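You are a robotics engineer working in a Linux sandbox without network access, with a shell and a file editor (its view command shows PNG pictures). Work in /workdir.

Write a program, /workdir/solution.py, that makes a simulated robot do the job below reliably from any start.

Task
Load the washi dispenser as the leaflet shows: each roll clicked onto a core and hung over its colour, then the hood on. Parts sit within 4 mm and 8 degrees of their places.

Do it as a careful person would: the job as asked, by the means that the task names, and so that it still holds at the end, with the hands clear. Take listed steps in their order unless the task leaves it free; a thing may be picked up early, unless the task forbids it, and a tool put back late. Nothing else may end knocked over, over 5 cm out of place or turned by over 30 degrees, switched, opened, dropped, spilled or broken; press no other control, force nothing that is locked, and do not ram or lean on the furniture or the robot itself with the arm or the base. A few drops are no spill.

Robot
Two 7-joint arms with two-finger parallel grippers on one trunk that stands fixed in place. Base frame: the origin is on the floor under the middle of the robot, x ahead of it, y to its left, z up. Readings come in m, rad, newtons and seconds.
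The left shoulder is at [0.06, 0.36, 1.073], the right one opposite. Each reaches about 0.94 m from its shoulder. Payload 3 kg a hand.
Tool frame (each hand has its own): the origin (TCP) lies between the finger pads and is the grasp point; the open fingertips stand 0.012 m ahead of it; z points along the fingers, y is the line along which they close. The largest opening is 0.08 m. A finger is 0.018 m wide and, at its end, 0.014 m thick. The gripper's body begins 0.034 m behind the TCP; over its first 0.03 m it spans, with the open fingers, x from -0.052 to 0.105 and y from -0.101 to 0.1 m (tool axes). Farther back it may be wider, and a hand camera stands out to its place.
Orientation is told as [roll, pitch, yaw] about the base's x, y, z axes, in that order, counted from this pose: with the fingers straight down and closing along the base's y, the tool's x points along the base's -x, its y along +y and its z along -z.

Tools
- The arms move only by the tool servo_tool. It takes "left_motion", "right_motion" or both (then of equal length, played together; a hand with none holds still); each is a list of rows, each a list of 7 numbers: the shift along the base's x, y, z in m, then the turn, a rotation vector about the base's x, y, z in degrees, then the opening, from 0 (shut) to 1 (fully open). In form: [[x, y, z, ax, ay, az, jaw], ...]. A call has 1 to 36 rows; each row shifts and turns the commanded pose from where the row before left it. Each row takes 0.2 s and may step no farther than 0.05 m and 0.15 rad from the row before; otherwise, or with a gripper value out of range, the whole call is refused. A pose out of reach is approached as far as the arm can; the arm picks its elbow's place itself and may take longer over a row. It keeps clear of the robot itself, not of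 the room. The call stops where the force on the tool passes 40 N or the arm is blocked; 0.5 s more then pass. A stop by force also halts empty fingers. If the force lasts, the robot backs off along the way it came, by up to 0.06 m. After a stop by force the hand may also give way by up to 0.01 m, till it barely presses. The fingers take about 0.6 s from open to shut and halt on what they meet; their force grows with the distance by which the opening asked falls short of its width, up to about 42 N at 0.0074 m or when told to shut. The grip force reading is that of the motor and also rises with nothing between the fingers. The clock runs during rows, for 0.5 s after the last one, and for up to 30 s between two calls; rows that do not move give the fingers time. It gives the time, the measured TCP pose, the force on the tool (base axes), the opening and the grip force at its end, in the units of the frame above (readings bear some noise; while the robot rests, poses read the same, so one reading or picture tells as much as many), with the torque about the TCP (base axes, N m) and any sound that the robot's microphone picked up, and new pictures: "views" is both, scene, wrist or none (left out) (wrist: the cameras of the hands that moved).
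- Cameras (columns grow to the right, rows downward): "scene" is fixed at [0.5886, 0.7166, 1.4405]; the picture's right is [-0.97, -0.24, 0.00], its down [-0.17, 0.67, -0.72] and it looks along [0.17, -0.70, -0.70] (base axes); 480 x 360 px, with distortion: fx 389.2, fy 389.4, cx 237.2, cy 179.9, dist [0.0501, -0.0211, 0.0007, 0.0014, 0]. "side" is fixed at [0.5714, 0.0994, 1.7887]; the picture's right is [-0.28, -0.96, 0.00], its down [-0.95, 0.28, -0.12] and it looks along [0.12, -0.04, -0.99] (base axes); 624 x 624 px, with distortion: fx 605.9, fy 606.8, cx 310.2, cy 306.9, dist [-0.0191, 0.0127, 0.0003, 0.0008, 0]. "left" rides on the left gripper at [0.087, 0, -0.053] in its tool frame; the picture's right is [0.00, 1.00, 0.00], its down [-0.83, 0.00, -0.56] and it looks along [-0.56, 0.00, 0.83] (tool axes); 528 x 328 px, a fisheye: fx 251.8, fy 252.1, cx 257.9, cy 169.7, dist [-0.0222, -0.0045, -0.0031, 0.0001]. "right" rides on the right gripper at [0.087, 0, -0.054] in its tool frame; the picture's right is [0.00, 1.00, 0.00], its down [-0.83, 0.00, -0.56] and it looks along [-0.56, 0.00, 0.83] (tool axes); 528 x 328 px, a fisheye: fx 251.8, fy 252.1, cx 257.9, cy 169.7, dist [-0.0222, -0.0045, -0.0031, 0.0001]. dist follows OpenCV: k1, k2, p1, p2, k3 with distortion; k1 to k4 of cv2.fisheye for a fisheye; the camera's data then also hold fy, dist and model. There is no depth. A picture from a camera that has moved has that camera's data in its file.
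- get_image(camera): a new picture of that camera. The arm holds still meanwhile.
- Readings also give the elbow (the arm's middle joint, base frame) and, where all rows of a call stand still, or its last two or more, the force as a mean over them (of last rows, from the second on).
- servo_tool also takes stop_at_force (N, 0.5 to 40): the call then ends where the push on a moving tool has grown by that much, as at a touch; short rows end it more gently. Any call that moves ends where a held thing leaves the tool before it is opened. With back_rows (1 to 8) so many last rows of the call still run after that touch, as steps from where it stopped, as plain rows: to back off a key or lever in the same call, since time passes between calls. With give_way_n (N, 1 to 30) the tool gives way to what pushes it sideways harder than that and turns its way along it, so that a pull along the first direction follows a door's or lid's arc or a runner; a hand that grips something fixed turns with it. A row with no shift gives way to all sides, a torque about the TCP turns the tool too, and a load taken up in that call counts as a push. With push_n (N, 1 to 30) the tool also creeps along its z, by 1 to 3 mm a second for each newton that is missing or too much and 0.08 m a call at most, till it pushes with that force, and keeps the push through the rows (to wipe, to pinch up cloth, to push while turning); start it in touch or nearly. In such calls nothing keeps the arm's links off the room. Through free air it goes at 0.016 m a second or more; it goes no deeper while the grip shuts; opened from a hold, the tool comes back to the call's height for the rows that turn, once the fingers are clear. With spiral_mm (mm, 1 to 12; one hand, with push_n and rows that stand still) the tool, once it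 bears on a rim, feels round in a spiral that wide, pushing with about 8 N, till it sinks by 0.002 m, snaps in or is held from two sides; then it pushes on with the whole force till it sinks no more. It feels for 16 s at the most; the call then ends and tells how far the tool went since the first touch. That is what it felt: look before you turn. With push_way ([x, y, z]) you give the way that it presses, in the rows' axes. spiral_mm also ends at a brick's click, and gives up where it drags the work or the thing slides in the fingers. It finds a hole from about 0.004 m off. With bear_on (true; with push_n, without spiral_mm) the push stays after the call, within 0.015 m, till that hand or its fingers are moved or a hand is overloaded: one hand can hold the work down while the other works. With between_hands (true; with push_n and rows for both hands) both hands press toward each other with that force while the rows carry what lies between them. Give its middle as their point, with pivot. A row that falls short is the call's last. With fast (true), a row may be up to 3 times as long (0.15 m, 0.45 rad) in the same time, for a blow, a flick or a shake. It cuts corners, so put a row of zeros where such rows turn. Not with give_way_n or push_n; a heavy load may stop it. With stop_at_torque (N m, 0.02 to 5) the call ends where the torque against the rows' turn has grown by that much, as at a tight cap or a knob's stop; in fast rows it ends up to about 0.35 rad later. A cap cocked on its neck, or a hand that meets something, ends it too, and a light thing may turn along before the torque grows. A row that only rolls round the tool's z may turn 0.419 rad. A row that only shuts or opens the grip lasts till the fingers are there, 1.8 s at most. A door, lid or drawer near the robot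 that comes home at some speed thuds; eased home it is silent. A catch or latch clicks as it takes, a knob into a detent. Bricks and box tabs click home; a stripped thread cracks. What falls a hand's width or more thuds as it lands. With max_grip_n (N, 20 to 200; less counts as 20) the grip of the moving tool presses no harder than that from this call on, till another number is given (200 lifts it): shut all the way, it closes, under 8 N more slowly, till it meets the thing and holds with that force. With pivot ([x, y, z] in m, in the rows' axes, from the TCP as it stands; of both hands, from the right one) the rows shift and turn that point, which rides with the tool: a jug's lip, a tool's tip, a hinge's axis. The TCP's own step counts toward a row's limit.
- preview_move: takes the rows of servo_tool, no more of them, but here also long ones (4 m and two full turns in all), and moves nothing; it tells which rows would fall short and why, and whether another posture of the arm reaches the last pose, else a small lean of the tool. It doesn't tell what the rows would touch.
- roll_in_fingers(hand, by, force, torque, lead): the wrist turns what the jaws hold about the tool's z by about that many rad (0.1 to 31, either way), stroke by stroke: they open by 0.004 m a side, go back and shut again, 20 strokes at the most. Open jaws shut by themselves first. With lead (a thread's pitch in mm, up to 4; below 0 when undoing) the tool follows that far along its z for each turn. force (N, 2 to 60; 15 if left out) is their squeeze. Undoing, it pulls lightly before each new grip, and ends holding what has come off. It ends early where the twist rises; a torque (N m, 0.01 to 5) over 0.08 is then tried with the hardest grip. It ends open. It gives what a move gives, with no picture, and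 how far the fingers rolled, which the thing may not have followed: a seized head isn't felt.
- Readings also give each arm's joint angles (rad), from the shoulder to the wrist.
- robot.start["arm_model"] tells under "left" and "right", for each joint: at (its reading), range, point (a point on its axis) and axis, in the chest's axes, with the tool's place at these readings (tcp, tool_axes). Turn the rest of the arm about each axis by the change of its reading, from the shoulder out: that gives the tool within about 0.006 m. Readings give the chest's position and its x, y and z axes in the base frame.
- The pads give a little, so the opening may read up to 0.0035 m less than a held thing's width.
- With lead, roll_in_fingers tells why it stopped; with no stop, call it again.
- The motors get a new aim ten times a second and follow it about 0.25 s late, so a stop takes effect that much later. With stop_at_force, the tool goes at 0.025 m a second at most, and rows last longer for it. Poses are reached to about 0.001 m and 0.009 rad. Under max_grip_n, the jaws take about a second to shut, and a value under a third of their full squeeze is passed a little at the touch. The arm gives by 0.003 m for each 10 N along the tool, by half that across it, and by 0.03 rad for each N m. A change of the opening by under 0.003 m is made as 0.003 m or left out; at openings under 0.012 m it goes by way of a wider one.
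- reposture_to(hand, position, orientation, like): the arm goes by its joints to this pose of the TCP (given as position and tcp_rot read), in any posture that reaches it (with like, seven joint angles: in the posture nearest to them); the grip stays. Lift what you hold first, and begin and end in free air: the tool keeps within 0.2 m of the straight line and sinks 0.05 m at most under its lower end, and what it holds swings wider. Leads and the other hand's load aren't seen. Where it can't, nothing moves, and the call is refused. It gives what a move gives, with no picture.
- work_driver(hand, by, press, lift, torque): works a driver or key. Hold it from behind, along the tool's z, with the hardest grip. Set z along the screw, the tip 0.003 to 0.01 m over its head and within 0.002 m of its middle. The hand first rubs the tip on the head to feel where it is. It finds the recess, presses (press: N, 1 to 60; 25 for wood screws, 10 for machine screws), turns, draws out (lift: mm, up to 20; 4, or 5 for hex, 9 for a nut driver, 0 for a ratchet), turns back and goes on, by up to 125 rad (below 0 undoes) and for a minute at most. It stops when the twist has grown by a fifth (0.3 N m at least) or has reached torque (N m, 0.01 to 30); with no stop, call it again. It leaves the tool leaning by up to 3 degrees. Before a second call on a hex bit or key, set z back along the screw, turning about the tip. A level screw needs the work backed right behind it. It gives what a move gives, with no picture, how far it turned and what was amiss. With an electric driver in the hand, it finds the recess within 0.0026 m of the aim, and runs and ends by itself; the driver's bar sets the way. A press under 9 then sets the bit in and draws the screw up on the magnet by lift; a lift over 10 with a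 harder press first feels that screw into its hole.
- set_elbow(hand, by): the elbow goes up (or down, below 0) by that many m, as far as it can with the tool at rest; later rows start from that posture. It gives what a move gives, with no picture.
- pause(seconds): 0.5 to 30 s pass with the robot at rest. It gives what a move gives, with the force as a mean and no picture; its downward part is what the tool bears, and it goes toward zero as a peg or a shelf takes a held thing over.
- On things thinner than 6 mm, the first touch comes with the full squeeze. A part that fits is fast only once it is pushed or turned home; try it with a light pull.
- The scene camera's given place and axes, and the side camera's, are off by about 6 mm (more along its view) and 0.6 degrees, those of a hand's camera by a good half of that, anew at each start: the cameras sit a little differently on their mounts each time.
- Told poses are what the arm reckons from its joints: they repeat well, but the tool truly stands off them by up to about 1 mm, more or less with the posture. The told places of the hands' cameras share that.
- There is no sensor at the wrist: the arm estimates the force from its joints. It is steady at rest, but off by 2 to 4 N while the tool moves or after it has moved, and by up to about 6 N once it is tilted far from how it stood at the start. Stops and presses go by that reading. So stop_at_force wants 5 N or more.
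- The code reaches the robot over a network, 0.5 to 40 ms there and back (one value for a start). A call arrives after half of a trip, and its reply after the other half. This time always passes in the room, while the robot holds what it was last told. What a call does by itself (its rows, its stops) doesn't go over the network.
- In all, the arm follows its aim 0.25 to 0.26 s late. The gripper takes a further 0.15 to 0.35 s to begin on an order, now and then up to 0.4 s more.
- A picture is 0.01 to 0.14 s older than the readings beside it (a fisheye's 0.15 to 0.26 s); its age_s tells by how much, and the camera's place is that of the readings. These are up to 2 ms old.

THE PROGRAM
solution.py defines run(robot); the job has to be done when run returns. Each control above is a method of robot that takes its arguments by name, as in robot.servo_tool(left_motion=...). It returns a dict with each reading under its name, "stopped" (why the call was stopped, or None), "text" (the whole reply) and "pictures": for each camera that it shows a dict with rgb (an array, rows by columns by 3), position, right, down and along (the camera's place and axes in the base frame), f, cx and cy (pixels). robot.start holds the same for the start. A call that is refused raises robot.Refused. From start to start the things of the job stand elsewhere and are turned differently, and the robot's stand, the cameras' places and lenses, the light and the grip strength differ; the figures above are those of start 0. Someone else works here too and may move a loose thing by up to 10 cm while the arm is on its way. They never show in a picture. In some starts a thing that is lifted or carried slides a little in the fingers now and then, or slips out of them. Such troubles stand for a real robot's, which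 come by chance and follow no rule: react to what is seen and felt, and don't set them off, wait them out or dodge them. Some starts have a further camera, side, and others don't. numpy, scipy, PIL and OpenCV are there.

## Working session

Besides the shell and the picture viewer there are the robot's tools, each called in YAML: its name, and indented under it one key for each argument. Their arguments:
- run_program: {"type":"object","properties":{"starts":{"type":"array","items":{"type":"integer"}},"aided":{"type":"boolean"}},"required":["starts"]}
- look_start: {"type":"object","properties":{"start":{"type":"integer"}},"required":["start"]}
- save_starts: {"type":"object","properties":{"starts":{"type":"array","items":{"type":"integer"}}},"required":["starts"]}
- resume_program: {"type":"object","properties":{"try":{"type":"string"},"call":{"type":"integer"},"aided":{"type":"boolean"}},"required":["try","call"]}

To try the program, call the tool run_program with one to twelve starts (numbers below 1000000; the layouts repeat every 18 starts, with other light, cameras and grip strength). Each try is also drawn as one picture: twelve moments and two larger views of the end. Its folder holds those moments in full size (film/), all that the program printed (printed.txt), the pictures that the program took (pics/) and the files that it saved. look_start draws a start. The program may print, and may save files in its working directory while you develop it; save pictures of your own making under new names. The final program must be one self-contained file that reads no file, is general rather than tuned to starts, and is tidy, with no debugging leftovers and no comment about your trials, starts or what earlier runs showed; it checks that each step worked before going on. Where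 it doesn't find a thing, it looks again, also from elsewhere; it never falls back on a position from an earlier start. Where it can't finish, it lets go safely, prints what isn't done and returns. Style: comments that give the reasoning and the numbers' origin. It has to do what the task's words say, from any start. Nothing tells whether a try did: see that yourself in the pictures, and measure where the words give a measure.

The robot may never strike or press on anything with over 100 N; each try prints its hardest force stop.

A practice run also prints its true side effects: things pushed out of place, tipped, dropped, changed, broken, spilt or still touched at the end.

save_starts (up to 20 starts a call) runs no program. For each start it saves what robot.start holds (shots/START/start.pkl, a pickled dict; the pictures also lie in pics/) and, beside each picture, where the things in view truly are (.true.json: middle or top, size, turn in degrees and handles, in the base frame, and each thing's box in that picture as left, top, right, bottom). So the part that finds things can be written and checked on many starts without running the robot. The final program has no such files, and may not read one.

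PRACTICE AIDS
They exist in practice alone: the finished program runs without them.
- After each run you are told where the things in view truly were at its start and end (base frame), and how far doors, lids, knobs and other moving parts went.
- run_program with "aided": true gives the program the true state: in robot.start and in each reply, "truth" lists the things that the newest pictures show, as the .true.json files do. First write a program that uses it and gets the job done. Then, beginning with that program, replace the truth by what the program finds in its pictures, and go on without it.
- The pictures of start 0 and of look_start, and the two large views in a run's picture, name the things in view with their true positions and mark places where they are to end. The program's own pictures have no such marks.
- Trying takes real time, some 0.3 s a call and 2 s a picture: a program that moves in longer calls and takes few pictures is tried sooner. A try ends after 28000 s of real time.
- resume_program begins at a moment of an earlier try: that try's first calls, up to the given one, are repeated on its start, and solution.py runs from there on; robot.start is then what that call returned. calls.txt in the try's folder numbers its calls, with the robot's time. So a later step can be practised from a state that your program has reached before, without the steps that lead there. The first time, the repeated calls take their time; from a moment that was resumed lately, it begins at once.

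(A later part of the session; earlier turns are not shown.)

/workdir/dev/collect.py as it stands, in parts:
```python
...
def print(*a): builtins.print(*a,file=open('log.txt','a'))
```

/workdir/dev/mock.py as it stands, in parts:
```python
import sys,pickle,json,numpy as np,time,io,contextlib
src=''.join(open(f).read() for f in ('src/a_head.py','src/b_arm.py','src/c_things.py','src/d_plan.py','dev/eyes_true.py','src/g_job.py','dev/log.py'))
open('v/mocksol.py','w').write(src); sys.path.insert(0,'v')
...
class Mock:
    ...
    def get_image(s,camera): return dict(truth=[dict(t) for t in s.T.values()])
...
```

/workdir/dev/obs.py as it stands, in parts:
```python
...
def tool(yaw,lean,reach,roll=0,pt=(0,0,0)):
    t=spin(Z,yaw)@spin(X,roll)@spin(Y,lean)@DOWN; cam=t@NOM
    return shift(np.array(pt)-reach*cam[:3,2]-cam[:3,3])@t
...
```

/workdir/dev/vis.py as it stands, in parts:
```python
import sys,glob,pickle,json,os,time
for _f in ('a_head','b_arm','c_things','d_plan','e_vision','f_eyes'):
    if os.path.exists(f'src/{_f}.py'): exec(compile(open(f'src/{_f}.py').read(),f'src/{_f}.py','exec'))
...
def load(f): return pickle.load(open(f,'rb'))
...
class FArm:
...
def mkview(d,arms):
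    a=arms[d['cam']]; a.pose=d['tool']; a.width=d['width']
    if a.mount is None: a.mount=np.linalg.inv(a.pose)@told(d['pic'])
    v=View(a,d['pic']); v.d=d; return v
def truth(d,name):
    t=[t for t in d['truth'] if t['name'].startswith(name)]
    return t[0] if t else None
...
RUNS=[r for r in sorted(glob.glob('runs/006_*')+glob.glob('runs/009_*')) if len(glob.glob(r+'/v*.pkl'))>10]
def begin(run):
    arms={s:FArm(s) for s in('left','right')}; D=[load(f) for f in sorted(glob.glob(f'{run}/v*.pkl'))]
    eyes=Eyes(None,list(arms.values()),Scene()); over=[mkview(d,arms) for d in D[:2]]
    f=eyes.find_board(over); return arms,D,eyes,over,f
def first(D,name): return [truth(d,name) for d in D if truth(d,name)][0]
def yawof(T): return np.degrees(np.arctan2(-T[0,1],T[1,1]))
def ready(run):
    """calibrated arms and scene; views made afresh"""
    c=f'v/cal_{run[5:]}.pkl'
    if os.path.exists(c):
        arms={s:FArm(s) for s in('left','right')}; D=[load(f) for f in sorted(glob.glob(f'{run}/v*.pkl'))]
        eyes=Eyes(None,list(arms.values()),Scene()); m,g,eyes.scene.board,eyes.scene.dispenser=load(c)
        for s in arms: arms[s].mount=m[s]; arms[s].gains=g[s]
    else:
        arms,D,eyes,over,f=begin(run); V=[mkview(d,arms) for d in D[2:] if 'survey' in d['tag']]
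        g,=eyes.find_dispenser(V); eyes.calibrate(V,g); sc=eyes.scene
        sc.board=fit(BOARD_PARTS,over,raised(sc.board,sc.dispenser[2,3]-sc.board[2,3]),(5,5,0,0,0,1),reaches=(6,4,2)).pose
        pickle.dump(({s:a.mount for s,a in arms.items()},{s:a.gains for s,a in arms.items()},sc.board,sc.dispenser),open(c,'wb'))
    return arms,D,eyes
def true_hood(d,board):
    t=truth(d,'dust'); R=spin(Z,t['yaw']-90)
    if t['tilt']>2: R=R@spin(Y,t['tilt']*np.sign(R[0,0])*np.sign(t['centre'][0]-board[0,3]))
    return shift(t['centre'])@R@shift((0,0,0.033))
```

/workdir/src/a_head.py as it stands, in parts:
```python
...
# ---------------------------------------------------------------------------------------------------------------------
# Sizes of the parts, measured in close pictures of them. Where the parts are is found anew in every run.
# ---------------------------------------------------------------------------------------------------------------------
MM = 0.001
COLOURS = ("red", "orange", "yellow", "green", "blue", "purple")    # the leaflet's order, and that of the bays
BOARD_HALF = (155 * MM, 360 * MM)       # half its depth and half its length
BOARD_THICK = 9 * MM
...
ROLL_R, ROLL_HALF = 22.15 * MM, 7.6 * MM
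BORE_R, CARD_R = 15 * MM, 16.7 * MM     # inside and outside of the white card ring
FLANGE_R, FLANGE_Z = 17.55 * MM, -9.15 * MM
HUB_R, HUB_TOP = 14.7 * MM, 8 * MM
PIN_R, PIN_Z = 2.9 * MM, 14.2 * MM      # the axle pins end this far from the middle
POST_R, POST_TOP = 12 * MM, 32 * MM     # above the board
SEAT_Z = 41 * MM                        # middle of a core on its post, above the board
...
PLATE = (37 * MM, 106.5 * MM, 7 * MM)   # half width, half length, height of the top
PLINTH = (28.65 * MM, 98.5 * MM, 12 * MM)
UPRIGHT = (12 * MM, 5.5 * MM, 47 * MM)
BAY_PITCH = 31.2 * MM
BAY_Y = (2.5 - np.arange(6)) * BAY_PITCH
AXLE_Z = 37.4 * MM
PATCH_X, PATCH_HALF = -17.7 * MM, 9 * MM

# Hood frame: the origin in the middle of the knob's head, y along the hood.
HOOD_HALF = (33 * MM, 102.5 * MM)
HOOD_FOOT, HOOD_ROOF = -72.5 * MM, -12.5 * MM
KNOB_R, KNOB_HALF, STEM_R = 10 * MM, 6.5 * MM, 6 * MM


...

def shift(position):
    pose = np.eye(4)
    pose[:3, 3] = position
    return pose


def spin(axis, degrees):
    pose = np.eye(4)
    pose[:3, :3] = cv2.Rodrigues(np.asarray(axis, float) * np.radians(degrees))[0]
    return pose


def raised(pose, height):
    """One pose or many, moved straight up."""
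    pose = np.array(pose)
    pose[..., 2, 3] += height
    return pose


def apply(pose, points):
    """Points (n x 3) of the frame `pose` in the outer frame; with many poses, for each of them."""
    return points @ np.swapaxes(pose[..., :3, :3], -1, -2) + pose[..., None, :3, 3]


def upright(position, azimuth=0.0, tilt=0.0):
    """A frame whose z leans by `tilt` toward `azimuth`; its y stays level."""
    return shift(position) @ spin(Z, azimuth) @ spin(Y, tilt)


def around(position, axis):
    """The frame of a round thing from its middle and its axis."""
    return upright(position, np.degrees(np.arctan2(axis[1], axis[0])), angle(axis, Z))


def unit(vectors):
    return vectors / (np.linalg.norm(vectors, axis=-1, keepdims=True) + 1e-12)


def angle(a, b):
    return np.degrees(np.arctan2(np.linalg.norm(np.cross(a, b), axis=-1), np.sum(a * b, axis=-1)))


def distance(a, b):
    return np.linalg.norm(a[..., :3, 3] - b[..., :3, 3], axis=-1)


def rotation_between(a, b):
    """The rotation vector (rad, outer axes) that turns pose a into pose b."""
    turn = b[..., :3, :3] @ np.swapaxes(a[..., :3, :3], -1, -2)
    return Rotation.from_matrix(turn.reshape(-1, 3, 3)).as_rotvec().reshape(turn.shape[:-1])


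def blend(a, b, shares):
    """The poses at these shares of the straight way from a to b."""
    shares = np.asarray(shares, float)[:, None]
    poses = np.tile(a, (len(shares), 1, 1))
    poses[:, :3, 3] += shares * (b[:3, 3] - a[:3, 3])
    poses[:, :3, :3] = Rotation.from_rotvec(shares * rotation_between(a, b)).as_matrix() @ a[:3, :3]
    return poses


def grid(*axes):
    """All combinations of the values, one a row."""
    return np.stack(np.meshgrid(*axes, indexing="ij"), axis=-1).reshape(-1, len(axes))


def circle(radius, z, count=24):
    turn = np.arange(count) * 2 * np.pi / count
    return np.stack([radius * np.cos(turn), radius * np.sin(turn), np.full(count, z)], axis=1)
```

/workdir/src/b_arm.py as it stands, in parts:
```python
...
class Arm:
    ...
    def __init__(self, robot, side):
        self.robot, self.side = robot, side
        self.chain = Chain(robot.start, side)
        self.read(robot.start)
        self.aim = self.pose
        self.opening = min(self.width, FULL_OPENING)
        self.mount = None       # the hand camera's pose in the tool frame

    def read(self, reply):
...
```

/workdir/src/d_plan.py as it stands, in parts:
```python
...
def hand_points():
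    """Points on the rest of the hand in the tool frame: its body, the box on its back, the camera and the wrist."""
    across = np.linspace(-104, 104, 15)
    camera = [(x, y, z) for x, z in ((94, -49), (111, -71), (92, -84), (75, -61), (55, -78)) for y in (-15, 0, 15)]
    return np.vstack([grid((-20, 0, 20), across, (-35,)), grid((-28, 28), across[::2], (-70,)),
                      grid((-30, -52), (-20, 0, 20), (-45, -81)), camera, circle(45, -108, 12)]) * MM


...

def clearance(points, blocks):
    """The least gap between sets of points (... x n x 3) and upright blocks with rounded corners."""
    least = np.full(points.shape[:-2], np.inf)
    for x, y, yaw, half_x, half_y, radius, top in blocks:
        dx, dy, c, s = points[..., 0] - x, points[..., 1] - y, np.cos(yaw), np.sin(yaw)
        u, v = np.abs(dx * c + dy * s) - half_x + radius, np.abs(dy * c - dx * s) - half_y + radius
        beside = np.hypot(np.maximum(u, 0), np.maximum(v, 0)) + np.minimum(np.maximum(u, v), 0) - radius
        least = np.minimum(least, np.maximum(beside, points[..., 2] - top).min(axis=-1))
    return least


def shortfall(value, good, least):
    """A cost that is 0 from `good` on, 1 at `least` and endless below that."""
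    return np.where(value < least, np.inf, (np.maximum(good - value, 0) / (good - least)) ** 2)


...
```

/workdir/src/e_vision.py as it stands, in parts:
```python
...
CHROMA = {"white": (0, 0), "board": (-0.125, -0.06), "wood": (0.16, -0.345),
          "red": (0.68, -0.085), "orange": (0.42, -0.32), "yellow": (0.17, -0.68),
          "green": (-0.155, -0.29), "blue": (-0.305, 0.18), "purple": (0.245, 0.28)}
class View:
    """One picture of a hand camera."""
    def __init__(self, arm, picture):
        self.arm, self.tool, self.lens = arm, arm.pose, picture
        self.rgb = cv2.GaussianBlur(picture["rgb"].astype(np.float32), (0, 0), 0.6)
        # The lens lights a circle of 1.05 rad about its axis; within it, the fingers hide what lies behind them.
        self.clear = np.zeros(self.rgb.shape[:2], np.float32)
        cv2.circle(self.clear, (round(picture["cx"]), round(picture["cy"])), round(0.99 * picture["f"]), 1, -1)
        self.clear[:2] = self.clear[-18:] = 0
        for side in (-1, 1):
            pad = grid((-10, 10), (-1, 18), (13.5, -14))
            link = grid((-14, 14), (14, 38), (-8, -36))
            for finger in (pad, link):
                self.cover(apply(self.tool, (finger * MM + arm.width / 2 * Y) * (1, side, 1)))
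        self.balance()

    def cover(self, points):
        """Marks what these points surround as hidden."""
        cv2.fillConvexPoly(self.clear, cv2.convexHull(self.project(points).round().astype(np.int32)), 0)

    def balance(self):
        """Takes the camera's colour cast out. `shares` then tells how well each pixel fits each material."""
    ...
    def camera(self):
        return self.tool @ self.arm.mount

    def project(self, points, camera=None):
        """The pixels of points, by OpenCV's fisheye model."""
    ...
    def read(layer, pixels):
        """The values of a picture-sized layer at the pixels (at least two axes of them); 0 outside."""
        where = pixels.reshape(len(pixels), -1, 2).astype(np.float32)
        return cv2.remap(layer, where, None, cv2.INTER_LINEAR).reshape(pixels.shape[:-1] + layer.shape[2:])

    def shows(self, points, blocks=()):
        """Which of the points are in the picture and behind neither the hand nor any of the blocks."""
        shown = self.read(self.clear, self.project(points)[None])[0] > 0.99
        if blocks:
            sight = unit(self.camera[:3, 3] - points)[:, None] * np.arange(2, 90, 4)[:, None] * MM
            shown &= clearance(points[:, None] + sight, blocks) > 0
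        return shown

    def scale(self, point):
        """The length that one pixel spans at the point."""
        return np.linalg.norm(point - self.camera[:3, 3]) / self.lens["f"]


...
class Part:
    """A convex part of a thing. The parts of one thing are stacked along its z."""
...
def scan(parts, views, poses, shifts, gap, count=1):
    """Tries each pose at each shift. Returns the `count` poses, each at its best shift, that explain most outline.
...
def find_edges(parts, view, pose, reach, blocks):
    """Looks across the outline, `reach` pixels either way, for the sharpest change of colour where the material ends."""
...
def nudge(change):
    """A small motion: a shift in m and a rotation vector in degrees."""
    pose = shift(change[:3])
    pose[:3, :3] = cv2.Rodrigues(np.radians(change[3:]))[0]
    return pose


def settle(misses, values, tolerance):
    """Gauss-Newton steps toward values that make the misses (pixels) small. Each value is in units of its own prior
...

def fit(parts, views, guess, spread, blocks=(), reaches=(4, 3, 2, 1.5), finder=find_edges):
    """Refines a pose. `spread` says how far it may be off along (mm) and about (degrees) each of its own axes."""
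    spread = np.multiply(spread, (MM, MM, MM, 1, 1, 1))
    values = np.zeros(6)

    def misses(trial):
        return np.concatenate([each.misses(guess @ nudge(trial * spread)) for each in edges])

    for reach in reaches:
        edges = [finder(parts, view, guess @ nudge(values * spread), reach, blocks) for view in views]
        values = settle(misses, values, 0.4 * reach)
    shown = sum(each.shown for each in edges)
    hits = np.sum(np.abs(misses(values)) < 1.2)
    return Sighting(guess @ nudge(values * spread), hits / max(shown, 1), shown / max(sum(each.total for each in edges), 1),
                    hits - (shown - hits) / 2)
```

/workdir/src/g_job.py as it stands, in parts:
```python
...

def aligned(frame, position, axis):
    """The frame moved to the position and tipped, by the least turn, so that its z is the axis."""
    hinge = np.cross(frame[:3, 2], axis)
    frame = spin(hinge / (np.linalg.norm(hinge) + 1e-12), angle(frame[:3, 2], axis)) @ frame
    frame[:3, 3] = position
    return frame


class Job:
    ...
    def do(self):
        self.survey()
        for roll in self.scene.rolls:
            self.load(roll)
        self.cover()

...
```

```bash
cd /workdir && mkdir -p v/bak1 && cp src/* v/bak1/ && git mv 2>/dev/null; mv src/e_vision.py src/c_vision.py && mv src/d_plan.py src/e_plan.py && rm src/c_things.py && python - <<'EOF'
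s=open('src/a_head.py').read()
s=s.replace('''HOOD_HALF = (33 * MM, 102.5 * MM)
HOOD_FOOT, HOOD_ROOF = -72.5 * MM, -12.5 * MM
KNOB_R, KNOB_HALF, STEM_R = 10 * MM, 6.5 * MM, 6 * MM
''','''HOOD_HALF, HOOD_WALL = np.array([32.8, 102.1]) * MM, 2 * MM
HOOD_FOOT, HOOD_ROOF = -72.5 * MM, -12.8 * MM
KNOB_R, KNOB_Z, STEM_R = 9.65 * MM, (-5 * MM, 6.5 * MM), 5.8 * MM
''').replace("# Hood frame: the origin in the middle of the knob's head","# Hood frame: the origin in the knob's head")
s=s.replace("BORE_R, CARD_R = 15 * MM, 16.7 * MM     # inside and outside of the white card ring","CARD_R = 16.7 * MM                      # of the white card ring inside the tape")
s=s.replace("# Poses\n","# Poses and shapes\n")
a=s.index('def circle(')
s=s[:a]+'''def span(half, step):
    """Values about `step` apart from -half to half, 0 among them."""
    return np.linspace(-half, half, 2 * round(half / step) + 1)


def box(half, *heights):
    """The corners of a rectangle about the z axis, at each of the heights."""
    return grid((-half[0], half[0]), (-half[1], half[1]), heights)


def drum(radius, *heights, count=48):
    """Points on a circle about the z axis, at each of the heights."""
    turn, z = grid(np.arange(count) * 2 * np.pi / count, heights).T
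    return np.stack([radius * np.cos(turn), radius * np.sin(turn), z], axis=1)


def block(frame, half_x, half_y, top, radius=0.0):
    """An upright obstacle with rounded corners under the frame, `top` higher than its origin."""
    yaw = np.arctan2(-frame[0, 1], frame[1, 1])
    return frame[0, 3], frame[1, 3], yaw, half_x, half_y, radius, frame[2, 3] + top


def clearance(points, blocks):
    """The least gap between sets of points (... x n x 3) and the blocks."""
    least = np.full(points.shape[:-2], np.inf)
    for x, y, yaw, half_x, half_y, radius, top in blocks:
        dx, dy, c, s = points[..., 0] - x, points[..., 1] - y, np.cos(yaw), np.sin(yaw)
        u, v = np.abs(dx * c + dy * s) - half_x + radius, np.abs(dy * c - dx * s) - half_y + radius
        beside = np.hypot(np.maximum(u, 0), np.maximum(v, 0)) + np.minimum(np.maximum(u, v), 0) - radius
        least = np.minimum(least, np.maximum(beside, points[..., 2] - top).min(axis=-1))
    return least


'''
s=s.replace('''def unit(vectors):''','''def aligned(frame, position, axis):
    """The frame moved to the position and tipped, by the least turn, so that its z is the axis."""
    frame = spin(unit(np.cross(frame[:3, 2], axis)), angle(frame[:3, 2], axis)) @ frame
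    frame[:3, 3] = position
    return frame


def unit(vectors):''')
s=s.replace('''def blend(a, b, shares):''','''def turn_between(a, b):
    return np.degrees(np.linalg.norm(rotation_between(a, b), axis=-1))


def blend(a, b, shares):''')
open('src/a_head.py','w').write(s)

s=open('src/e_plan.py').read()
a=s.index('def clearance('); b=s.index('def shortfall(')
s=s[:a]+s[b:]
s=s.replace("circle(45, -108, 12)","drum(45, -108, count=12)")
open('src/e_plan.py','w').write(s)

s=open('src/c_vision.py').read()
s=s.replace("def fit(parts, views, guess, spread, blocks=(), reaches=(4, 3, 2, 1.5), finder=find_edges):","def fit(parts, views, guess, spread, blocks=(), reaches=(6, 4, 3, 2, 1.5)):").replace("edges = [finder(","edges = [find_edges(")
s=s.replace('''        self.arm, self.tool, self.lens = arm, arm.pose, picture
''','''        self.arm, self.tool, self.width, self.lens = arm, arm.pose, arm.width, picture
''')
open('src/c_vision.py','w').write(s)

s=open('src/b_arm.py').read()
s=s.replace('''        self.mount = None       # the hand camera's pose in the tool frame
''','''        self.mount = None       # the hand camera's pose in the tool frame ...
        self.gains = np.ones(3, np.float32)     # ... and its white balance
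''')
open('src/b_arm.py','w').write(s)
EOF
cat > src/d_things.py <<'EOF'
# ---------------------------------------------------------------------------------------------------------------------
# The things: how each looks, what room it takes and how it is held
# ---------------------------------------------------------------------------------------------------------------------
BOARD_PARTS = [Part(box(BOARD_HALF, 0, -BOARD_THICK), "wood", side=-1)]
FLANGE = Part(drum(FLANGE_R, FLANGE_Z, -ROLL_HALF), "white")
CORE_PARTS = [FLANGE, Part(drum(HUB_R, -ROLL_HALF, HUB_TOP), "white")]
KNOB_PARTS = [Part(drum(KNOB_R, *KNOB_Z), "yellow"), Part(drum(STEM_R, HOOD_ROOF, KNOB_Z[0]), "yellow")]


class Thing:
    """Something loose. While it is missing, `pose` is None and `last` tells where to begin looking.

    A search begins with patches of `material` about `radius` in size at each of the `heights` over the floor, the
    likeliest first. `spread` is how far a guess may be off (see fit), `sure` the agreement that settles the matter.
    """
    pose = last = None
    placed = False

    def lose(self, pose=None):
        self.last, self.pose, self.placed = (self.pose if pose is None else pose)[:3, 3], None, False

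    def twins(self, pose):
        """Other poses that look much the same."""
        return []


class Dispenser(Thing):
    name = "dispenser"
    material, radius, heights = "wood", PLATE[1], (PLATE[2],)
    spread, sure = (3, 3, 0.5, 0, 0, 2), 0.5

    @staticmethod
    def parts():
        patches = [Part(box((PATCH_HALF, PATCH_HALF), PLINTH[2]) + (PATCH_X, y, 0), colour)
                   for colour, y in zip(COLOURS, BAY_Y)]
        return [Part(box(PLATE, PLATE[2]), "wood", skirt=PLATE[2]), *patches]

    def guesses(self, views, point, thorough):
        poses = [upright(point - PLATE[2] * Z, yaw) for yaw in range(0, 360, 4)]
        return scan(self.parts(), views, poses, grid(span(0.03, 0.005), span(0.04, 0.005), (0,)), 5 * MM)

    @staticmethod
    def uprights(pose):
        return block(pose, UPRIGHT[0], 3 * BAY_PITCH + UPRIGHT[1], UPRIGHT[2])

    def blocks(self):
        return [block(self.pose, *PLATE[:2], PLINTH[2]), self.uprights(self.pose)]


class Roll(Thing):
    radius, heights = 27 * MM, np.array([9, 22, 41, 58]) * MM   # lying, standing, on a post, on top of the bays
    spread, sure = (4, 4, 4, 8, 8, 0), 0.65
    width, opening = 2 * ROLL_R, 64 * MM        # 10 mm to spare on either side
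    symmetry, turn_cost = 10, 0                 # any of the hand's turns will do
    least_back = 3 * MM
    hover = 48 * MM         # held this far over its place, it hides neither a core nor a bay

    def __init__(self, colour):
        self.material, self.name = colour, colour + " roll"
        self.cored = False

    def parts(self, width=np.inf):
        tape = drum(ROLL_R, -ROLL_HALF, ROLL_HALF)
        cards = [drum(CARD_R, side * (ROLL_HALF + 0.01 * MM)) for side in (1, -1)]
        if self.cored:
            pins = [drum(PIN_R, HUB_TOP, PIN_Z), drum(PIN_R, -PIN_Z, FLANGE_Z)]
            return [Part(tape, self.material), FLANGE, *(Part(corners, "white") for corners in [cards[0], *pins])]
        # Without a core the roll goes oval in a grip of that width, along y. The pads make it read 1.5 mm short.
        oval = (1, min(1, (width + 1.5 * MM) / self.width), 1)
        return [Part(tape * oval, self.material), *(Part(corners * oval, "white") for corners in cards)]

    def guesses(self, views, point, thorough):
        tilts = range(0, 181 if self.cored else 91, 18) if thorough or self.cored else (0, 15)
        poses = [upright(point, azimuth, tilt) for tilt in tilts
                 for azimuth in np.linspace(0, 360, 1 + round(15 * np.sin(np.radians(tilt))), endpoint=False)]
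        shifts = grid(span(0.015, 0.003), span(0.015, 0.003), span(0.006, 0.006))
        return scan(self.parts(), views, poses, shifts, 2.5 * MM, count=3)

    def twins(self, pose):
        return [pose @ spin(X, 180)] if self.cored else []

    def outline(self):
        pins = [(0, 0, -PIN_Z), (0, 0, PIN_Z)] if self.cored else np.empty((0, 3))
        return np.vstack([drum(ROLL_R, -ROLL_HALF, ROLL_HALF, count=12), pins])

    def blocks(self):
        frame = around(self.pose[:3, 3], self.pose[:3, 2])
        cos, sin = abs(frame[2, 2]), abs(frame[2, 0])
        half_x = ROLL_R * cos + (ROLL_HALF + MM) * sin
        top = (self.outline() @ frame[2, :3]).max()
        return [block(frame, half_x, ROLL_R, top, min(half_x, ROLL_R) * cos)]

    @staticmethod
    def ground(scene, frames, points):
        """The height of what the fingertips must stay over."""
        on_plinth = clearance(points[..., None, :] * (1, 1, 0), scene.dispenser.blocks()[:1]) < 4 * MM
        return scene.floor_height(points, margin=4 * MM) + on_plinth * (PLINTH[2] + MM)

    @staticmethod
    def nearest_like(target, pose):
        """Of the poses that come to the same as the target, the one least turned from `pose`."""
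        return aligned(pose, target[:3, 3], target[:3, 2])


class Hood(Thing):
    name = "hood"
    material, radius, heights = "yellow", 13 * MM, np.array([73, 90, 110, 130, 55, 35]) * MM     # of its knob
    spread, sure = (3, 3, 3, 2, 4, 2), 0.55
    width, opening = 20 * MM, 46 * MM
    symmetry, turn_cost = 180, 2        # with the jaws along its length, the camera sees both its ends
    least_back = 0.0
    hover = 65 * MM         # its rim is then 12 mm over the hung rolls

    @staticmethod
    def parts(width=None):
        # The eye looks through two walls, but through only one where it sees out of the open bottom.
        rim = HOOD_FOOT + 1.2 * MM      # where the rounded edge shows
        return [Part(box(HOOD_HALF, rim, HOOD_ROOF), "glass"), Part(box(HOOD_HALF - HOOD_WALL, rim), "glass", side=-1),
                *KNOB_PARTS]

    def guesses(self, views, point, thorough):
        knob, = scan(KNOB_PARTS, views, [shift(point)], grid(*[span(0.012, 0.002)] * 3), 2 * MM)
        knob = fit(KNOB_PARTS, views, knob, (3, 3, 3, 0, 0, 0))
        if knob.agreement < 0.3:
            return []
        tilts = grid(span(90, 10), span(24, 12)) if thorough else grid(span(8, 4), (0,))
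        poses = [knob.pose @ spin(Z, yaw) @ spin(X, nod) @ spin(Y, tilt)
                 for yaw in range(-90, 90, 6 if thorough else 4) for tilt, nod in tilts]
        return scan(self.parts()[:2], views[:2], poses, np.zeros((1, 3)), (6 if thorough else 4) * MM, count=4)

    @staticmethod
    def outline():
        return grid(span(HOOD_HALF[0], 0.03), span(HOOD_HALF[1], 0.017), (HOOD_FOOT,))

    def blocks(self):
        frame = upright(self.pose[:3, 3], np.degrees(np.arctan2(-self.pose[0, 1], self.pose[1, 1])))
        corners = apply(np.linalg.inv(frame) @ self.pose, box(HOOD_HALF, HOOD_FOOT, HOOD_ROOF))
        low, high = corners.min(axis=0), corners.max(axis=0)
        return [block(frame @ shift((low + high) / 2), *(high - low) / 2),
                block(self.pose, KNOB_R, KNOB_R, KNOB_Z[1], KNOB_R)]

    @staticmethod
    def ground(scene, frames, points):
        """The height of the roof under the fingertips."""
        normal, roof = frames[..., None, :3, 2], apply(frames, np.array([[0, 0, HOOD_ROOF]]))
        return points[..., 2] - np.sum((points - roof) * normal, axis=-1) / normal[..., 2]

    @staticmethod
    def nearest_like(target, pose):
        return min((target, target @ spin(Z, 180)), key=lambda each: turn_between(each, pose))


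class Scene:
    """Where the program believes things to be."""

    def __init__(self):
        self.board = None       # the middle of its top, y toward the cores
        self.posts = []         # the frame that a core has on each post
        self.cores = []         # the frames of the cores that are still free
        self.dispenser, self.rolls, self.hood = Dispenser(), [Roll(colour) for colour in COLOURS], Hood()
        self.things = [self.dispenser, *self.rolls, self.hood]

    def missing(self):
        return [thing for thing in self.things if thing.pose is None]

    def place(self, thing):
        """Where a roll or the hood is to end. The leaflet shows every flange toward the red end."""
        if thing is self.hood:
            return self.dispenser.pose @ shift((0, 0, PLATE[2] - HOOD_FOOT))
        return self.dispenser.pose @ upright((0, BAY_Y[self.rolls.index(thing)], AXLE_Z), -90, 90)

    def update(self, thing, pose):
        thing.pose = pose
        if thing is self.dispenser:
            for carried in self.things:
                if carried.placed:
                    carried.pose = self.place(carried)

    def floor_height(self, points, margin=0.0):
        """The height of the board or the table under the points."""
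        local = (points - self.board[:3, 3]) @ self.board[:3, :2]
        return self.board[2, 3] - BOARD_THICK * np.any(np.abs(local) > np.add(BOARD_HALF, margin), axis=-1)

    def floor(self):
        return [block(self.board, *BOARD_HALF, 0), block(self.board, 2, 2, -BOARD_THICK)]

    def room(self):
        """Fences: the table ends at a wall 0.24 m right of the board, and the leaflet leans back behind the board."""
        fences = [block(self.board @ shift((0, -BOARD_HALF[1] - 0.235 - 1, 0)), 2, 1, 2)]
        for top in np.arange(1, 5) * 0.065:     # four steps up the leaflet, which goes back by half its height
            fences.append(block(self.board @ shift((BOARD_HALF[0] + 0.07 + top / 2 + 0.5, 0, 0)), 0.5, 0.35, top))
        return fences

    def standing(self, *without):
        """What is known to stand on board and table."""
        blocks = [block(post, POST_R, POST_R, POST_TOP - SEAT_Z, POST_R) for post in self.posts]
        for core in self.cores:
            if not any(core is each for each in without):
                blocks += [block(core, FLANGE_R, FLANGE_R, HUB_TOP, FLANGE_R), block(core, 7 * MM, 7 * MM, PIN_Z)]
        return blocks + [each for thing in self.things
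                         if thing.pose is not None and not any(thing is each for each in without) for each in thing.blocks()]

    def blocks(self, *without):
        """What the hands must clear. While a thing is missing it may stand anywhere, as tall as the hood when on."""
        return [block(self.board, 1, 1, KNOB_Z[1] - HOOD_FOOT + PLATE[2])] if self.missing() else self.standing(*without)

    def screens(self, thing):
        """What may hide the thing from the cameras."""
        if thing is self.dispenser and thing.pose is not None:
            return self.standing(thing, self.hood) + [thing.uprights(thing.pose)]
        return self.standing(thing, self.hood)

    def free_spots(self, thing, near, room):
        """(cost, position) of spots on the board with that much room around them; the nearer, the cheaper."""
        spots = apply(self.board, grid(span(0.12, 0.02), span(0.32, 0.02), (0,)))
        gap = clearance(spots[:, None], self.blocks(thing))
        cost = np.linalg.norm(spots[:, :2] - near[:2], axis=1) / 0.1 + shortfall(gap, room + 25 * MM, room)
        return [(each, spot) for each, spot in zip(cost, spots) if np.isfinite(each)]


EOF
cat > src/f_eyes.py <<'EOF'
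# ---------------------------------------------------------------------------------------------------------------------
# Finding the things
# ---------------------------------------------------------------------------------------------------------------------
def nearest(views, point, count=3):
    """The views that show the point largest."""
    ring = drum(15 * MM, 0, count=6) + point
    return sorted((view for view in views if view.shows(ring).mean() > 0.6), key=lambda view: view.scale(point))[:count]


def best_fit(parts, views, guesses, spread, blocks=()):
    return max((fit(parts, views, guess, spread, blocks) for guess in guesses), key=lambda found: found.evidence)


class Eyes:
    """Keeps the scene up to date from the hand cameras' pictures."""

    def __init__(self, robot, arms, scene):
        self.robot, self.arms, self.scene = robot, arms, scene

    def view(self, arm):
        picture = self.robot.get_image(camera=arm.side)["pictures"][arm.side]
        if arm.mount is None:
            told = shift(picture["position"])
            axes = np.transpose([picture["right"], picture["down"], picture["along"]])
            told[:3, :3] = Rotation.from_matrix(axes).as_matrix()
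            arm.mount = np.linalg.inv(arm.pose) @ told
        return View(arm, picture)

    # -- once, at the start ---------------------------------------------------------------------------------------

    def find_board(self, views):
        """The board is the rectangle of its size that has wood all round it. Its colour sets the white balance."""
        # Tried are all places on a table between 0.66 and 0.84 m high where the arms could work.
        shifts = grid(span(0.27, 0.012), span(0.24, 0.012), span(0.09, 0.03))
        pose, = scan(BOARD_PARTS, views, [shift((0.6, 0.0, 0.75))], shifts, 14 * MM)
        turns = [pose @ spin(Z, yaw) for yaw in span(12, 1.5)]
        pose, = scan(BOARD_PARTS, views, turns, grid(*[span(0.02, 0.005)] * 3), 7 * MM)
        points = apply(pose, grid(span(0.9 * BOARD_HALF[0], 0.01), span(0.9 * BOARD_HALF[1], 0.01), (0,)))
        for view in views:
            seen = np.median(view.read(view.rgb, view.project(points[view.shows(points)])[None])[0], axis=0)
            view.arm.gains = np.float32(np.exp(np.insert(CHROMA["board"], 1, 0)) * seen[1] / seen)
            view.balance()
        found = fit(BOARD_PARTS, views, pose, (10, 10, 10, 0, 0, 2))
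        self.scene.board = found.pose
        return found.agreement > 0.3

    def gauge(self, view):
        """The dispenser's edges in one view, or None. Each view gets a fit of its own, as the camera may be 6 mm off."""
        dispenser = self.scene.dispenser
        shifts = grid(span(0.016, 0.002), span(0.016, 0.002), (0,))
        pose, = scan(dispenser.parts(), [view], [dispenser.pose], shifts, 2.5 * MM)
        found = fit(dispenser.parts(), [view], pose, (3, 3, 5, 1, 1, 2), [dispenser.uprights(pose)])
        if found.agreement > 0.4 and found.sight > 0.3:
            return find_edges(dispenser.parts(), view, found.pose, 1.5, [dispenser.uprights(found.pose)])
        return None

    def calibrate(self, edges, overview):
        """Finds how the cameras truly sit: only with the true mounts do all views of the dispenser agree on its pose."""
        guess, told = self.scene.dispenser.pose, [arm.mount for arm in self.arms]
        # The spreads of the dispenser's pose, of each mount and of the tool's pose in each view, by the robot's notes.
        spreads = [(5, 5, 5, 0, 0, 2)] + [(3, 3, 3, 0.4, 0.4, 0.4)] * 2 + [(0.4, 0.4, 0.4, 0.08, 0.08, 0.08)] * len(edges)
        spreads = np.multiply(spreads, (MM, MM, MM, 1, 1, 1))

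        def poses(values):
            changes = [nudge(each) for each in values.reshape(-1, 6) * spreads]
            return guess @ changes[0], dict(zip(self.arms, np.matmul(told, changes[1:3]))), changes[3:]

        def misses(values):
            dispenser, mounts, errors = poses(values)
            return np.concatenate([each.misses(dispenser, each.view.tool @ error @ mounts[each.view.arm])
                                   for each, error in zip(edges, errors)])

        values = np.zeros(spreads.size)
        for tolerance in (10, 3, 0.8):
            values = settle(misses, values, tolerance)
        self.scene.dispenser.pose, mounts, _ = poses(values)
        for arm in self.arms:
            arm.mount = mounts[arm]
        board = raised(self.scene.board, self.scene.dispenser.pose[2, 3] - self.scene.board[2, 3])
        self.scene.board = fit(BOARD_PARTS, overview, board, (5, 5, 0, 0, 0, 1)).pose

    def find_cores(self, views):
        """The frames of the cores that stand on posts."""
        cores = []
        for point in self.patches(views, "white", SEAT_Z + HUB_TOP, FLANGE_R + 2 * MM, 12, on_board=True):
            core = self.core(nearest(views, point), shift(point - HUB_TOP * Z))
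            if core is not None and all(distance(core, other) > 2 * FLANGE_R for other in cores):
                cores.append(core)
        return cores

    # -- searching ------------------------------------------------------------------------------------------------

    def patches(self, views, material, height, radius, count, on_board=False):
        """Where, at that height over board or table, the views agree most on a patch of the material of that size."""
        step = 4 * MM
        xs, ys = span(0.3, step), span(0.6, step)
        points = apply(self.scene.board, grid(xs, ys, (0,))).reshape(len(xs), len(ys), 3)
        floor = self.scene.floor_height(points)
        points[..., 2] = floor + height
        votes, weights = 0, 0
        for view in views:
            pixels = view.project(points)
            rays = view.camera[:3, 3] - points
            # Near and steep views count most.
            weight = view.read(view.clear, pixels) * np.abs(0.3 * rays[..., 2] / np.sum(rays ** 2, axis=-1)) ** 3
            votes, weights = votes + weight * view.read(view.shares[material], pixels), weights + weight
        votes = votes / (weights + 0.01) * (floor == self.scene.board[2, 3] if on_board else 1)
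        away = np.hypot(*np.meshgrid(*[span(1.5 * radius, step)] * 2)) / radius
        middle, rim = 1.0 * (away < 1), 1.0 * (abs(away - 1.25) < 0.25)
        votes = cv2.filter2D(votes, -1, middle / middle.sum() - rim / rim.sum())
        tops = (votes == cv2.dilate(votes, np.ones((11, 11)))) & (votes > 0.03)
        tops &= clearance(points[..., None, :], self.scene.room()) > 0      # the leaflet has pictures of everything
        return points[tops][np.argsort(-votes[tops])[:count]]

    def search(self, thing, views, thorough):
        """The likeliest sighting of a missing thing, or None. Unless `thorough`, it must lie as such things do."""
        best = None
        for height in thing.heights if thorough else thing.heights[:1]:
            for point in self.patches(views, thing.material, height, thing.radius, 3, thing is self.scene.dispenser):
                near = nearest(views, point)
                guesses = thing.guesses(near, point, thorough) if near else []
                if guesses:
                    found = best_fit(thing.parts(), near, guesses, thing.spread, self.scene.screens(thing))
                    if found.sight > 0.35 and (best is None or found.agreement > best.agreement):
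                        best = found
                        if best.agreement > thing.sure:
                            return best
        return best

    # -- close looks ----------------------------------------------------------------------------------------------

    def confirm(self, thing, views):
        """Measures the thing anew where it should be, give or take 16 mm. If it isn't there, it is missing."""
        parts, blocks = thing.parts(), self.scene.screens(thing)
        shifted = scan(parts, views, [thing.pose], grid(span(0.016, 0.002), span(0.016, 0.002), (0,)), 2 * MM)
        found = best_fit(parts, views, [thing.pose, *shifted], thing.spread, blocks)
        for twin in thing.twins(found.pose):
            other = fit(parts, views, twin, thing.spread, blocks)
            if other.evidence > 1.1 * abs(found.evidence):
                found = other
        if found.agreement < thing.sure - 0.1 or found.sight < 0.2:
            thing.lose()
            return False
        self.scene.update(thing, found.pose)
        return True

    def review(self, view):
        """Marks as missing whatever the view should show plainly and doesn't: someone has moved it."""
        for thing in self.scene.things:
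            if thing.pose is not None and not thing.placed and view.scale(thing.pose[:3, 3]) < 1.1 * MM:
                found = fit(thing.parts(), [view], thing.pose, thing.spread, self.scene.screens(thing), (4, 2))
                if found.sight > 0.6 and found.agreement < thing.sure - 0.3:
                    thing.lose()

    def in_hand(self, thing, view, held):
        """The pose in the tool frame of a thing last known at `held`, or None. It may have slid between the pads."""
        parts = thing.parts(view.width)
        if thing is not self.scene.hood:
            held = shift(held[:3, 3] * (1, 0, 1)) @ spin(Y, np.degrees(np.arctan2(held[0, 2], held[2, 2])))
        turns = [view.tool @ shift(held[:3, 3]) @ spin(Y, turn) @ shift(-held[:3, 3]) @ held for turn in span(24, 4)]
        shifts = grid(span(0.014, 0.002), (0,), span(0.014, 0.002)) @ view.tool[:3, :3].T
        guesses = [view.tool @ held, *scan(parts, [view], turns, shifts, 1.5 * MM, count=4)]
        found = best_fit(parts, [view], guesses, thing.spread)
        if found.agreement < thing.sure - 0.1:
            return None
        view.cover(apply(found.pose, parts[0 if thing is not self.scene.hood else 2].corners))
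        return np.linalg.inv(view.tool) @ found.pose

    @staticmethod
    def core(views, guess):
        """The frame of a core that stands on its post within 12 mm of the guess, or None."""
        pose, = scan(CORE_PARTS, views, [guess], grid(span(0.012, 0.002), span(0.012, 0.002), (0,)), 2 * MM)
        found = fit(CORE_PARTS, views, pose, (3, 3, 0.3, 0, 0, 0), reaches=(4, 3, 2, 1.5)) if views else None
        return found.pose if found and found.agreement > 0.5 else None


EOF
python - <<'EOF'
s=open('/workdir/dev/vis.py').read()
s=s.replace("('a_head','b_arm','c_things','d_plan','e_vision','f_eyes')","('a_head','b_arm','c_vision','d_things','e_plan','f_eyes')")
a=s.index('def ready('); b=s.index('def true_hood')
s=s[:a]+'''def ready(run):
    """calibrated arms and scene; views made afresh"""
    c=f'v/cal_{run[5:]}.pkl'
    if os.path.exists(c):
        arms={s:FArm(s) for s in('left','right')}; D=[load(f) for f in sorted(glob.glob(f'{run}/v*.pkl'))]
        eyes=Eyes(None,list(arms.values()),Scene()); m,g,eyes.scene.board,eyes.scene.dispenser.pose=load(c)
        for s in arms: arms[s].mount=m[s]; arms[s].gains=g[s]
    else:
        arms,D,eyes,over,f=begin(run); V=[mkview(d,arms) for d in D[2:] if 'survey' in d['tag']]; sc=eyes.scene
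        sc.dispenser.pose=eyes.search(sc.dispenser,V[:2]+over,False).pose; eyes.calibrate([e for e in map(eyes.gauge,V) if e],over)
        pickle.dump(({s:a.mount for s,a in arms.items()},{s:a.gains for s,a in arms.items()},sc.board,sc.dispenser.pose),open(c,'wb'))
    return arms,D,eyes
'''+s[b:]
open('/workdir/dev/vis.py','w').write(s)
EOF
cat > v/t.py <<'EOF'
exec(open('dev/vis.py').read())
part=int(sys.argv[1])
ER=[];EH=[];EC=[]
for run in RUNS[part::2]:
    t=time.time()
    arms,D,eyes,over,f=begin(run); sc=eyes.scene; b=np.array([*first(D,'loading')['centre'][:2],0.749])
    g=eyes.search(sc.dispenser,over,False); T=first(D,'washi disp')
    print(run[5:],f,'disp over',round(g.agreement,2),round(g.sight,2),((g.pose[:3,3]-(*T['centre'][:2],.749))*1000).round(0),round(yawof(g.pose)-T['yaw']-90)%360,end=' ')
    sc.dispenser.pose=g.pose
    V=[mkview(d,arms) for d in D[2:] if 'survey' in d['tag']]; E=[eyes.gauge(v) for v in V]; print(''.join('x' if e else '.' for e in E),end=' ')
    eyes.calibrate([e for e in E if e],over)
    pickle.dump(({s:a.mount for s,a in arms.items()},{s:a.gains for s,a in arms.items()},sc.board,sc.dispenser.pose),open(f'v/cal_{run[5:]}.pkl','wb'))
    print(((sc.dispenser.pose[:3,3]-(*T['centre'][:2],.749))*1000).round(1),((sc.board[:3,3]-b)*1000).round(1),'%.1fs'%(time.time()-t),end=' '); t=time.time()
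    V+=over
    sc.cores=eyes.find_cores(V); sc.posts=list(sc.cores); print('cores',len(sc.cores),end=' ')
    for c in sc.cores:
        p=c[:3,3]-b; EC.append(min(((p-(x,y,0.041))*1000 for x in(-.05,.04) for y in(.165,.243,.321)),key=np.linalg.norm))
    for roll in sc.rolls:
        T=first(D,roll.material); g=eyes.search(roll,V,False); e=(g.pose[:3,3]-T['centre'])*1000; roll.pose=g.pose
        ER.append([*e,angle(g.pose[:3,2],Z)-T['tilt'],g.agreement,g.sight])
        if np.linalg.norm(e)>4 or g.agreement<0.7: print('\n     ',roll.name,np.round(ER[-1],2),end=' ')
    g=eyes.search(sc.hood,V,False); H=true_hood([d for d in D if truth(d,'dust')][0],sc.board)
    if g is None: print('NO HOOD')
    else:
        H=Hood.nearest_like(H,g.pose); print('\n      hood',((g.pose[:3,3]-H[:3,3])*1000).round(1),np.degrees(rotation_between(H,g.pose)).round(1),round(g.agreement,2),round(g.sight,2),'%.1fs'%(time.time()-t))
print('rolls',np.mean(ER,0).round(2),np.std(ER,0).round(2),np.abs(ER).max(0).round(1)); print('cores',np.mean(EC,0).round(2),np.std(EC,0).round(2),np.abs(EC).max(0).round(1))
EOF
export OMP_NUM_THREADS=1 OPENBLAS_NUM_THREADS=1; (python v/t.py 0 > v/o1.txt 2>&1 & python v/t.py 1 > v/o2.txt 2>&1; wait); cat v/o1.txt v/o2.txt
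```

```text
006_start0 True disp over 0.87 0.83 [0. 0. 4.] 359 xxxxxxxxxx [-0.1  0.6  0.9] [-0.6 -1.2  0.9] 2.9s cores 6 
      hood [1.  0.2 0.5] [-0.1 -0.   0.3] 0.79 0.85 3.0s
006_start2 True disp over 0.72 1.0 [ 0. -4. -3.] 359 xxxxxxxxxx [0.  0.3 0.7] [-1.  -0.4  0.7] 3.3s cores 6 
      hood [ 1.3  0.  -1.4] [-0.4  0.3  1. ] 0.81 0.79 3.0s
006_start4 True disp over 0.9 0.87 [-2.  2.  1.] 1 xxxxxxxxxx [0.1 0.1 0.4] [ 0.5 -1.1  0.4] 3.0s cores 6 
      hood [ 0.8 -0.2  0.7] [0.1 0.3 0.2] 0.73 0.75 2.9s
009_start24 True disp over 0.73 1.0 [-3.  6.  3.] 0 xxxxxxxxxxxx [0.3 0.2 0.1] [-1.3 -1.2  0.1] 3.6s cores 6 
      hood [0.3 0.5 0.5] [ 0. -0. -0.] 0.83 0.83 3.1s
009_start26 True disp over 0.85 1.0 [ 1. -3.  2.] 0 xxxxxxxxxxxx [0.2 0.1 0.4] [-0.5 -1.   0.4] 3.7s cores 6 
      hood [-0.5 -0.1  0.3] [ 0.7 -0.6  0.3] 0.84 0.77 3.0s
009_start28 True disp over 0.77 1.0 [ 2.  3. -2.] 0 xxxxxxxxxxxx [0.2 0.2 0.1] [-0.6 -0.8  0.1] 3.5s cores 6 
      blue roll [-0.03 -0.37  3.37  6.54  0.6   1.  ] 
      hood [-0.4 -0.4  0.2] [ 0.   0.1 -0. ] 0.7 0.66 3.3s
009_start30 True disp over 0.81 1.0 [ 1. -1.  0.] 1 xxxxxxxxxxxx [0.5 0.1 0.1] [-0.  -1.3  0.1] 3.4s cores 6 
      hood [0.9 0.1 0.4] [ 0.   0.2 -0.1] 0.87 0.83 3.2s
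009_start33 True disp over 0.68 1.0 [-4. -2. -1.] 0 xxxxxxxxxxxx [0.2 0.1 0.3] [-0.6 -1.3  0.3] 3.5s cores 6 
      hood [-0.8  0.2  0.1] [ 0.   0.  -0.2] 0.68 0.88 3.4s
009_start35 True disp over 0.7 0.9 [-3. -3.  7.] 359 xxxxxxxxx.xx [0.3 0.1 0.5] [-1.1 -0.9  0.5] 3.5s cores 6 
      hood [ 1.  -0.2  1. ] [-0.1  0.3 -0.2] 0.87 0.75 3.3s
rolls [ 0.09 -0.3   1.48  4.37  0.84  0.95] [0.64 0.6  0.93 2.57 0.07 0.06] [1.8 1.7 3.7 9.2 1.  1. ]
cores [-0.12  0.77  0.36] [0.42 0.36 0.4 ] [1.  1.8 1.2]
006_start1 True disp over 0.74 1.0 [-3. -4. -2.] 0 xxxxxxxxxx [0.6 0.1 0.1] [-0.6 -1.1  0.1] 3.3s cores 6 
      yellow roll [-0.29 -0.47  1.2  11.33  0.65  1.  ] 
      hood [0.7 1.7 0.1] [-1.4  0.5 -0.1] 0.76 0.85 3.4s
006_start3 True disp over 0.77 1.0 [-4.  2.  0.] 1 xxxxxxxxxx [0.2 0.4 0.2] [-0.3 -0.2  0.2] 3.2s cores 6 
      hood [-0.9  0.6 -0.2] [-0.1 -0.1 -0.5] 0.7 0.65 3.1s
006_start5 True disp over 0.5 1.0 [ 1. -4. -5.] 359 xxxxxxxxxx [ 0.6  0.4 -0.2] [ 0.2  0.4 -0.2] 3.3s cores 6 
      red roll [ 2.05 -0.3  -0.28  1.43  0.54  0.95] 
      hood [0.2 0.5 0.4] [-0.  -0.3 -0.1] 0.79 0.81 3.4s
009_start25 True disp over 0.41 0.94 [-6. -4.  6.] 0 xxxxxxxxxxxx [0.2 0.4 0.4] [-1.7 -0.7  0.4] 4.5s cores 6 
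      hood [0.6 1.  0.6] [-0.1 -0.1 -0. ] 0.89 0.66 3.1s
009_start27 True disp over 0.53 1.0 [ 0. -4.  1.] 0 xxxxxxxxxxxx [ 0.1  0.3 -0. ] [-1.3 -0.9 -0. ] 3.6s cores 6 
      hood [ 0.6  0.3 -0.2] [-0.   0.3  0.2] 0.88 0.84 3.1s
009_start29 True disp over 0.88 1.0 [-2. -1. -3.] 0 xxxxxxxxxxxx [0.7 0.9 0.2] [-1.   0.4  0.2] 3.4s cores 6 
      hood [1.3 1.6 0.6] [-0.1  0.3 -0.4] 0.87 0.75 3.1s
009_start31 True disp over 0.55 1.0 [ 7. -1. -2.] 0 xxxxxxxxxxxx [-0.   0.7  0.2] [-2.5  0.2  0.2] 3.5s cores 6 
      hood [ 0.9  0.5 -0.4] [-0.2  0.2 -0.2] 0.66 0.7 3.0s
009_start34 True disp over 0.69 1.0 [-6. -1.  5.] 0 xxxxxxxxxxxx [-0.   0.2  0.3] [-0.8 -0.6  0.3] 3.6s cores 6 
      green roll [-0.65 -0.49  4.1   8.44  0.88  0.89] 
      hood [-0.   1.3 -0. ] [-2.5  0.2  0.6] 0.83 0.7 3.3s
rolls [ 0.06 -0.04  1.25  4.14  0.85  0.93] [0.86 0.63 1.12 3.21 0.09 0.08] [ 2.9  2.4  4.1 11.3  1.   1. ]
cores [-0.17  0.95  0.12] [0.39 0.47 0.28] [1.  2.2 0.6]
```

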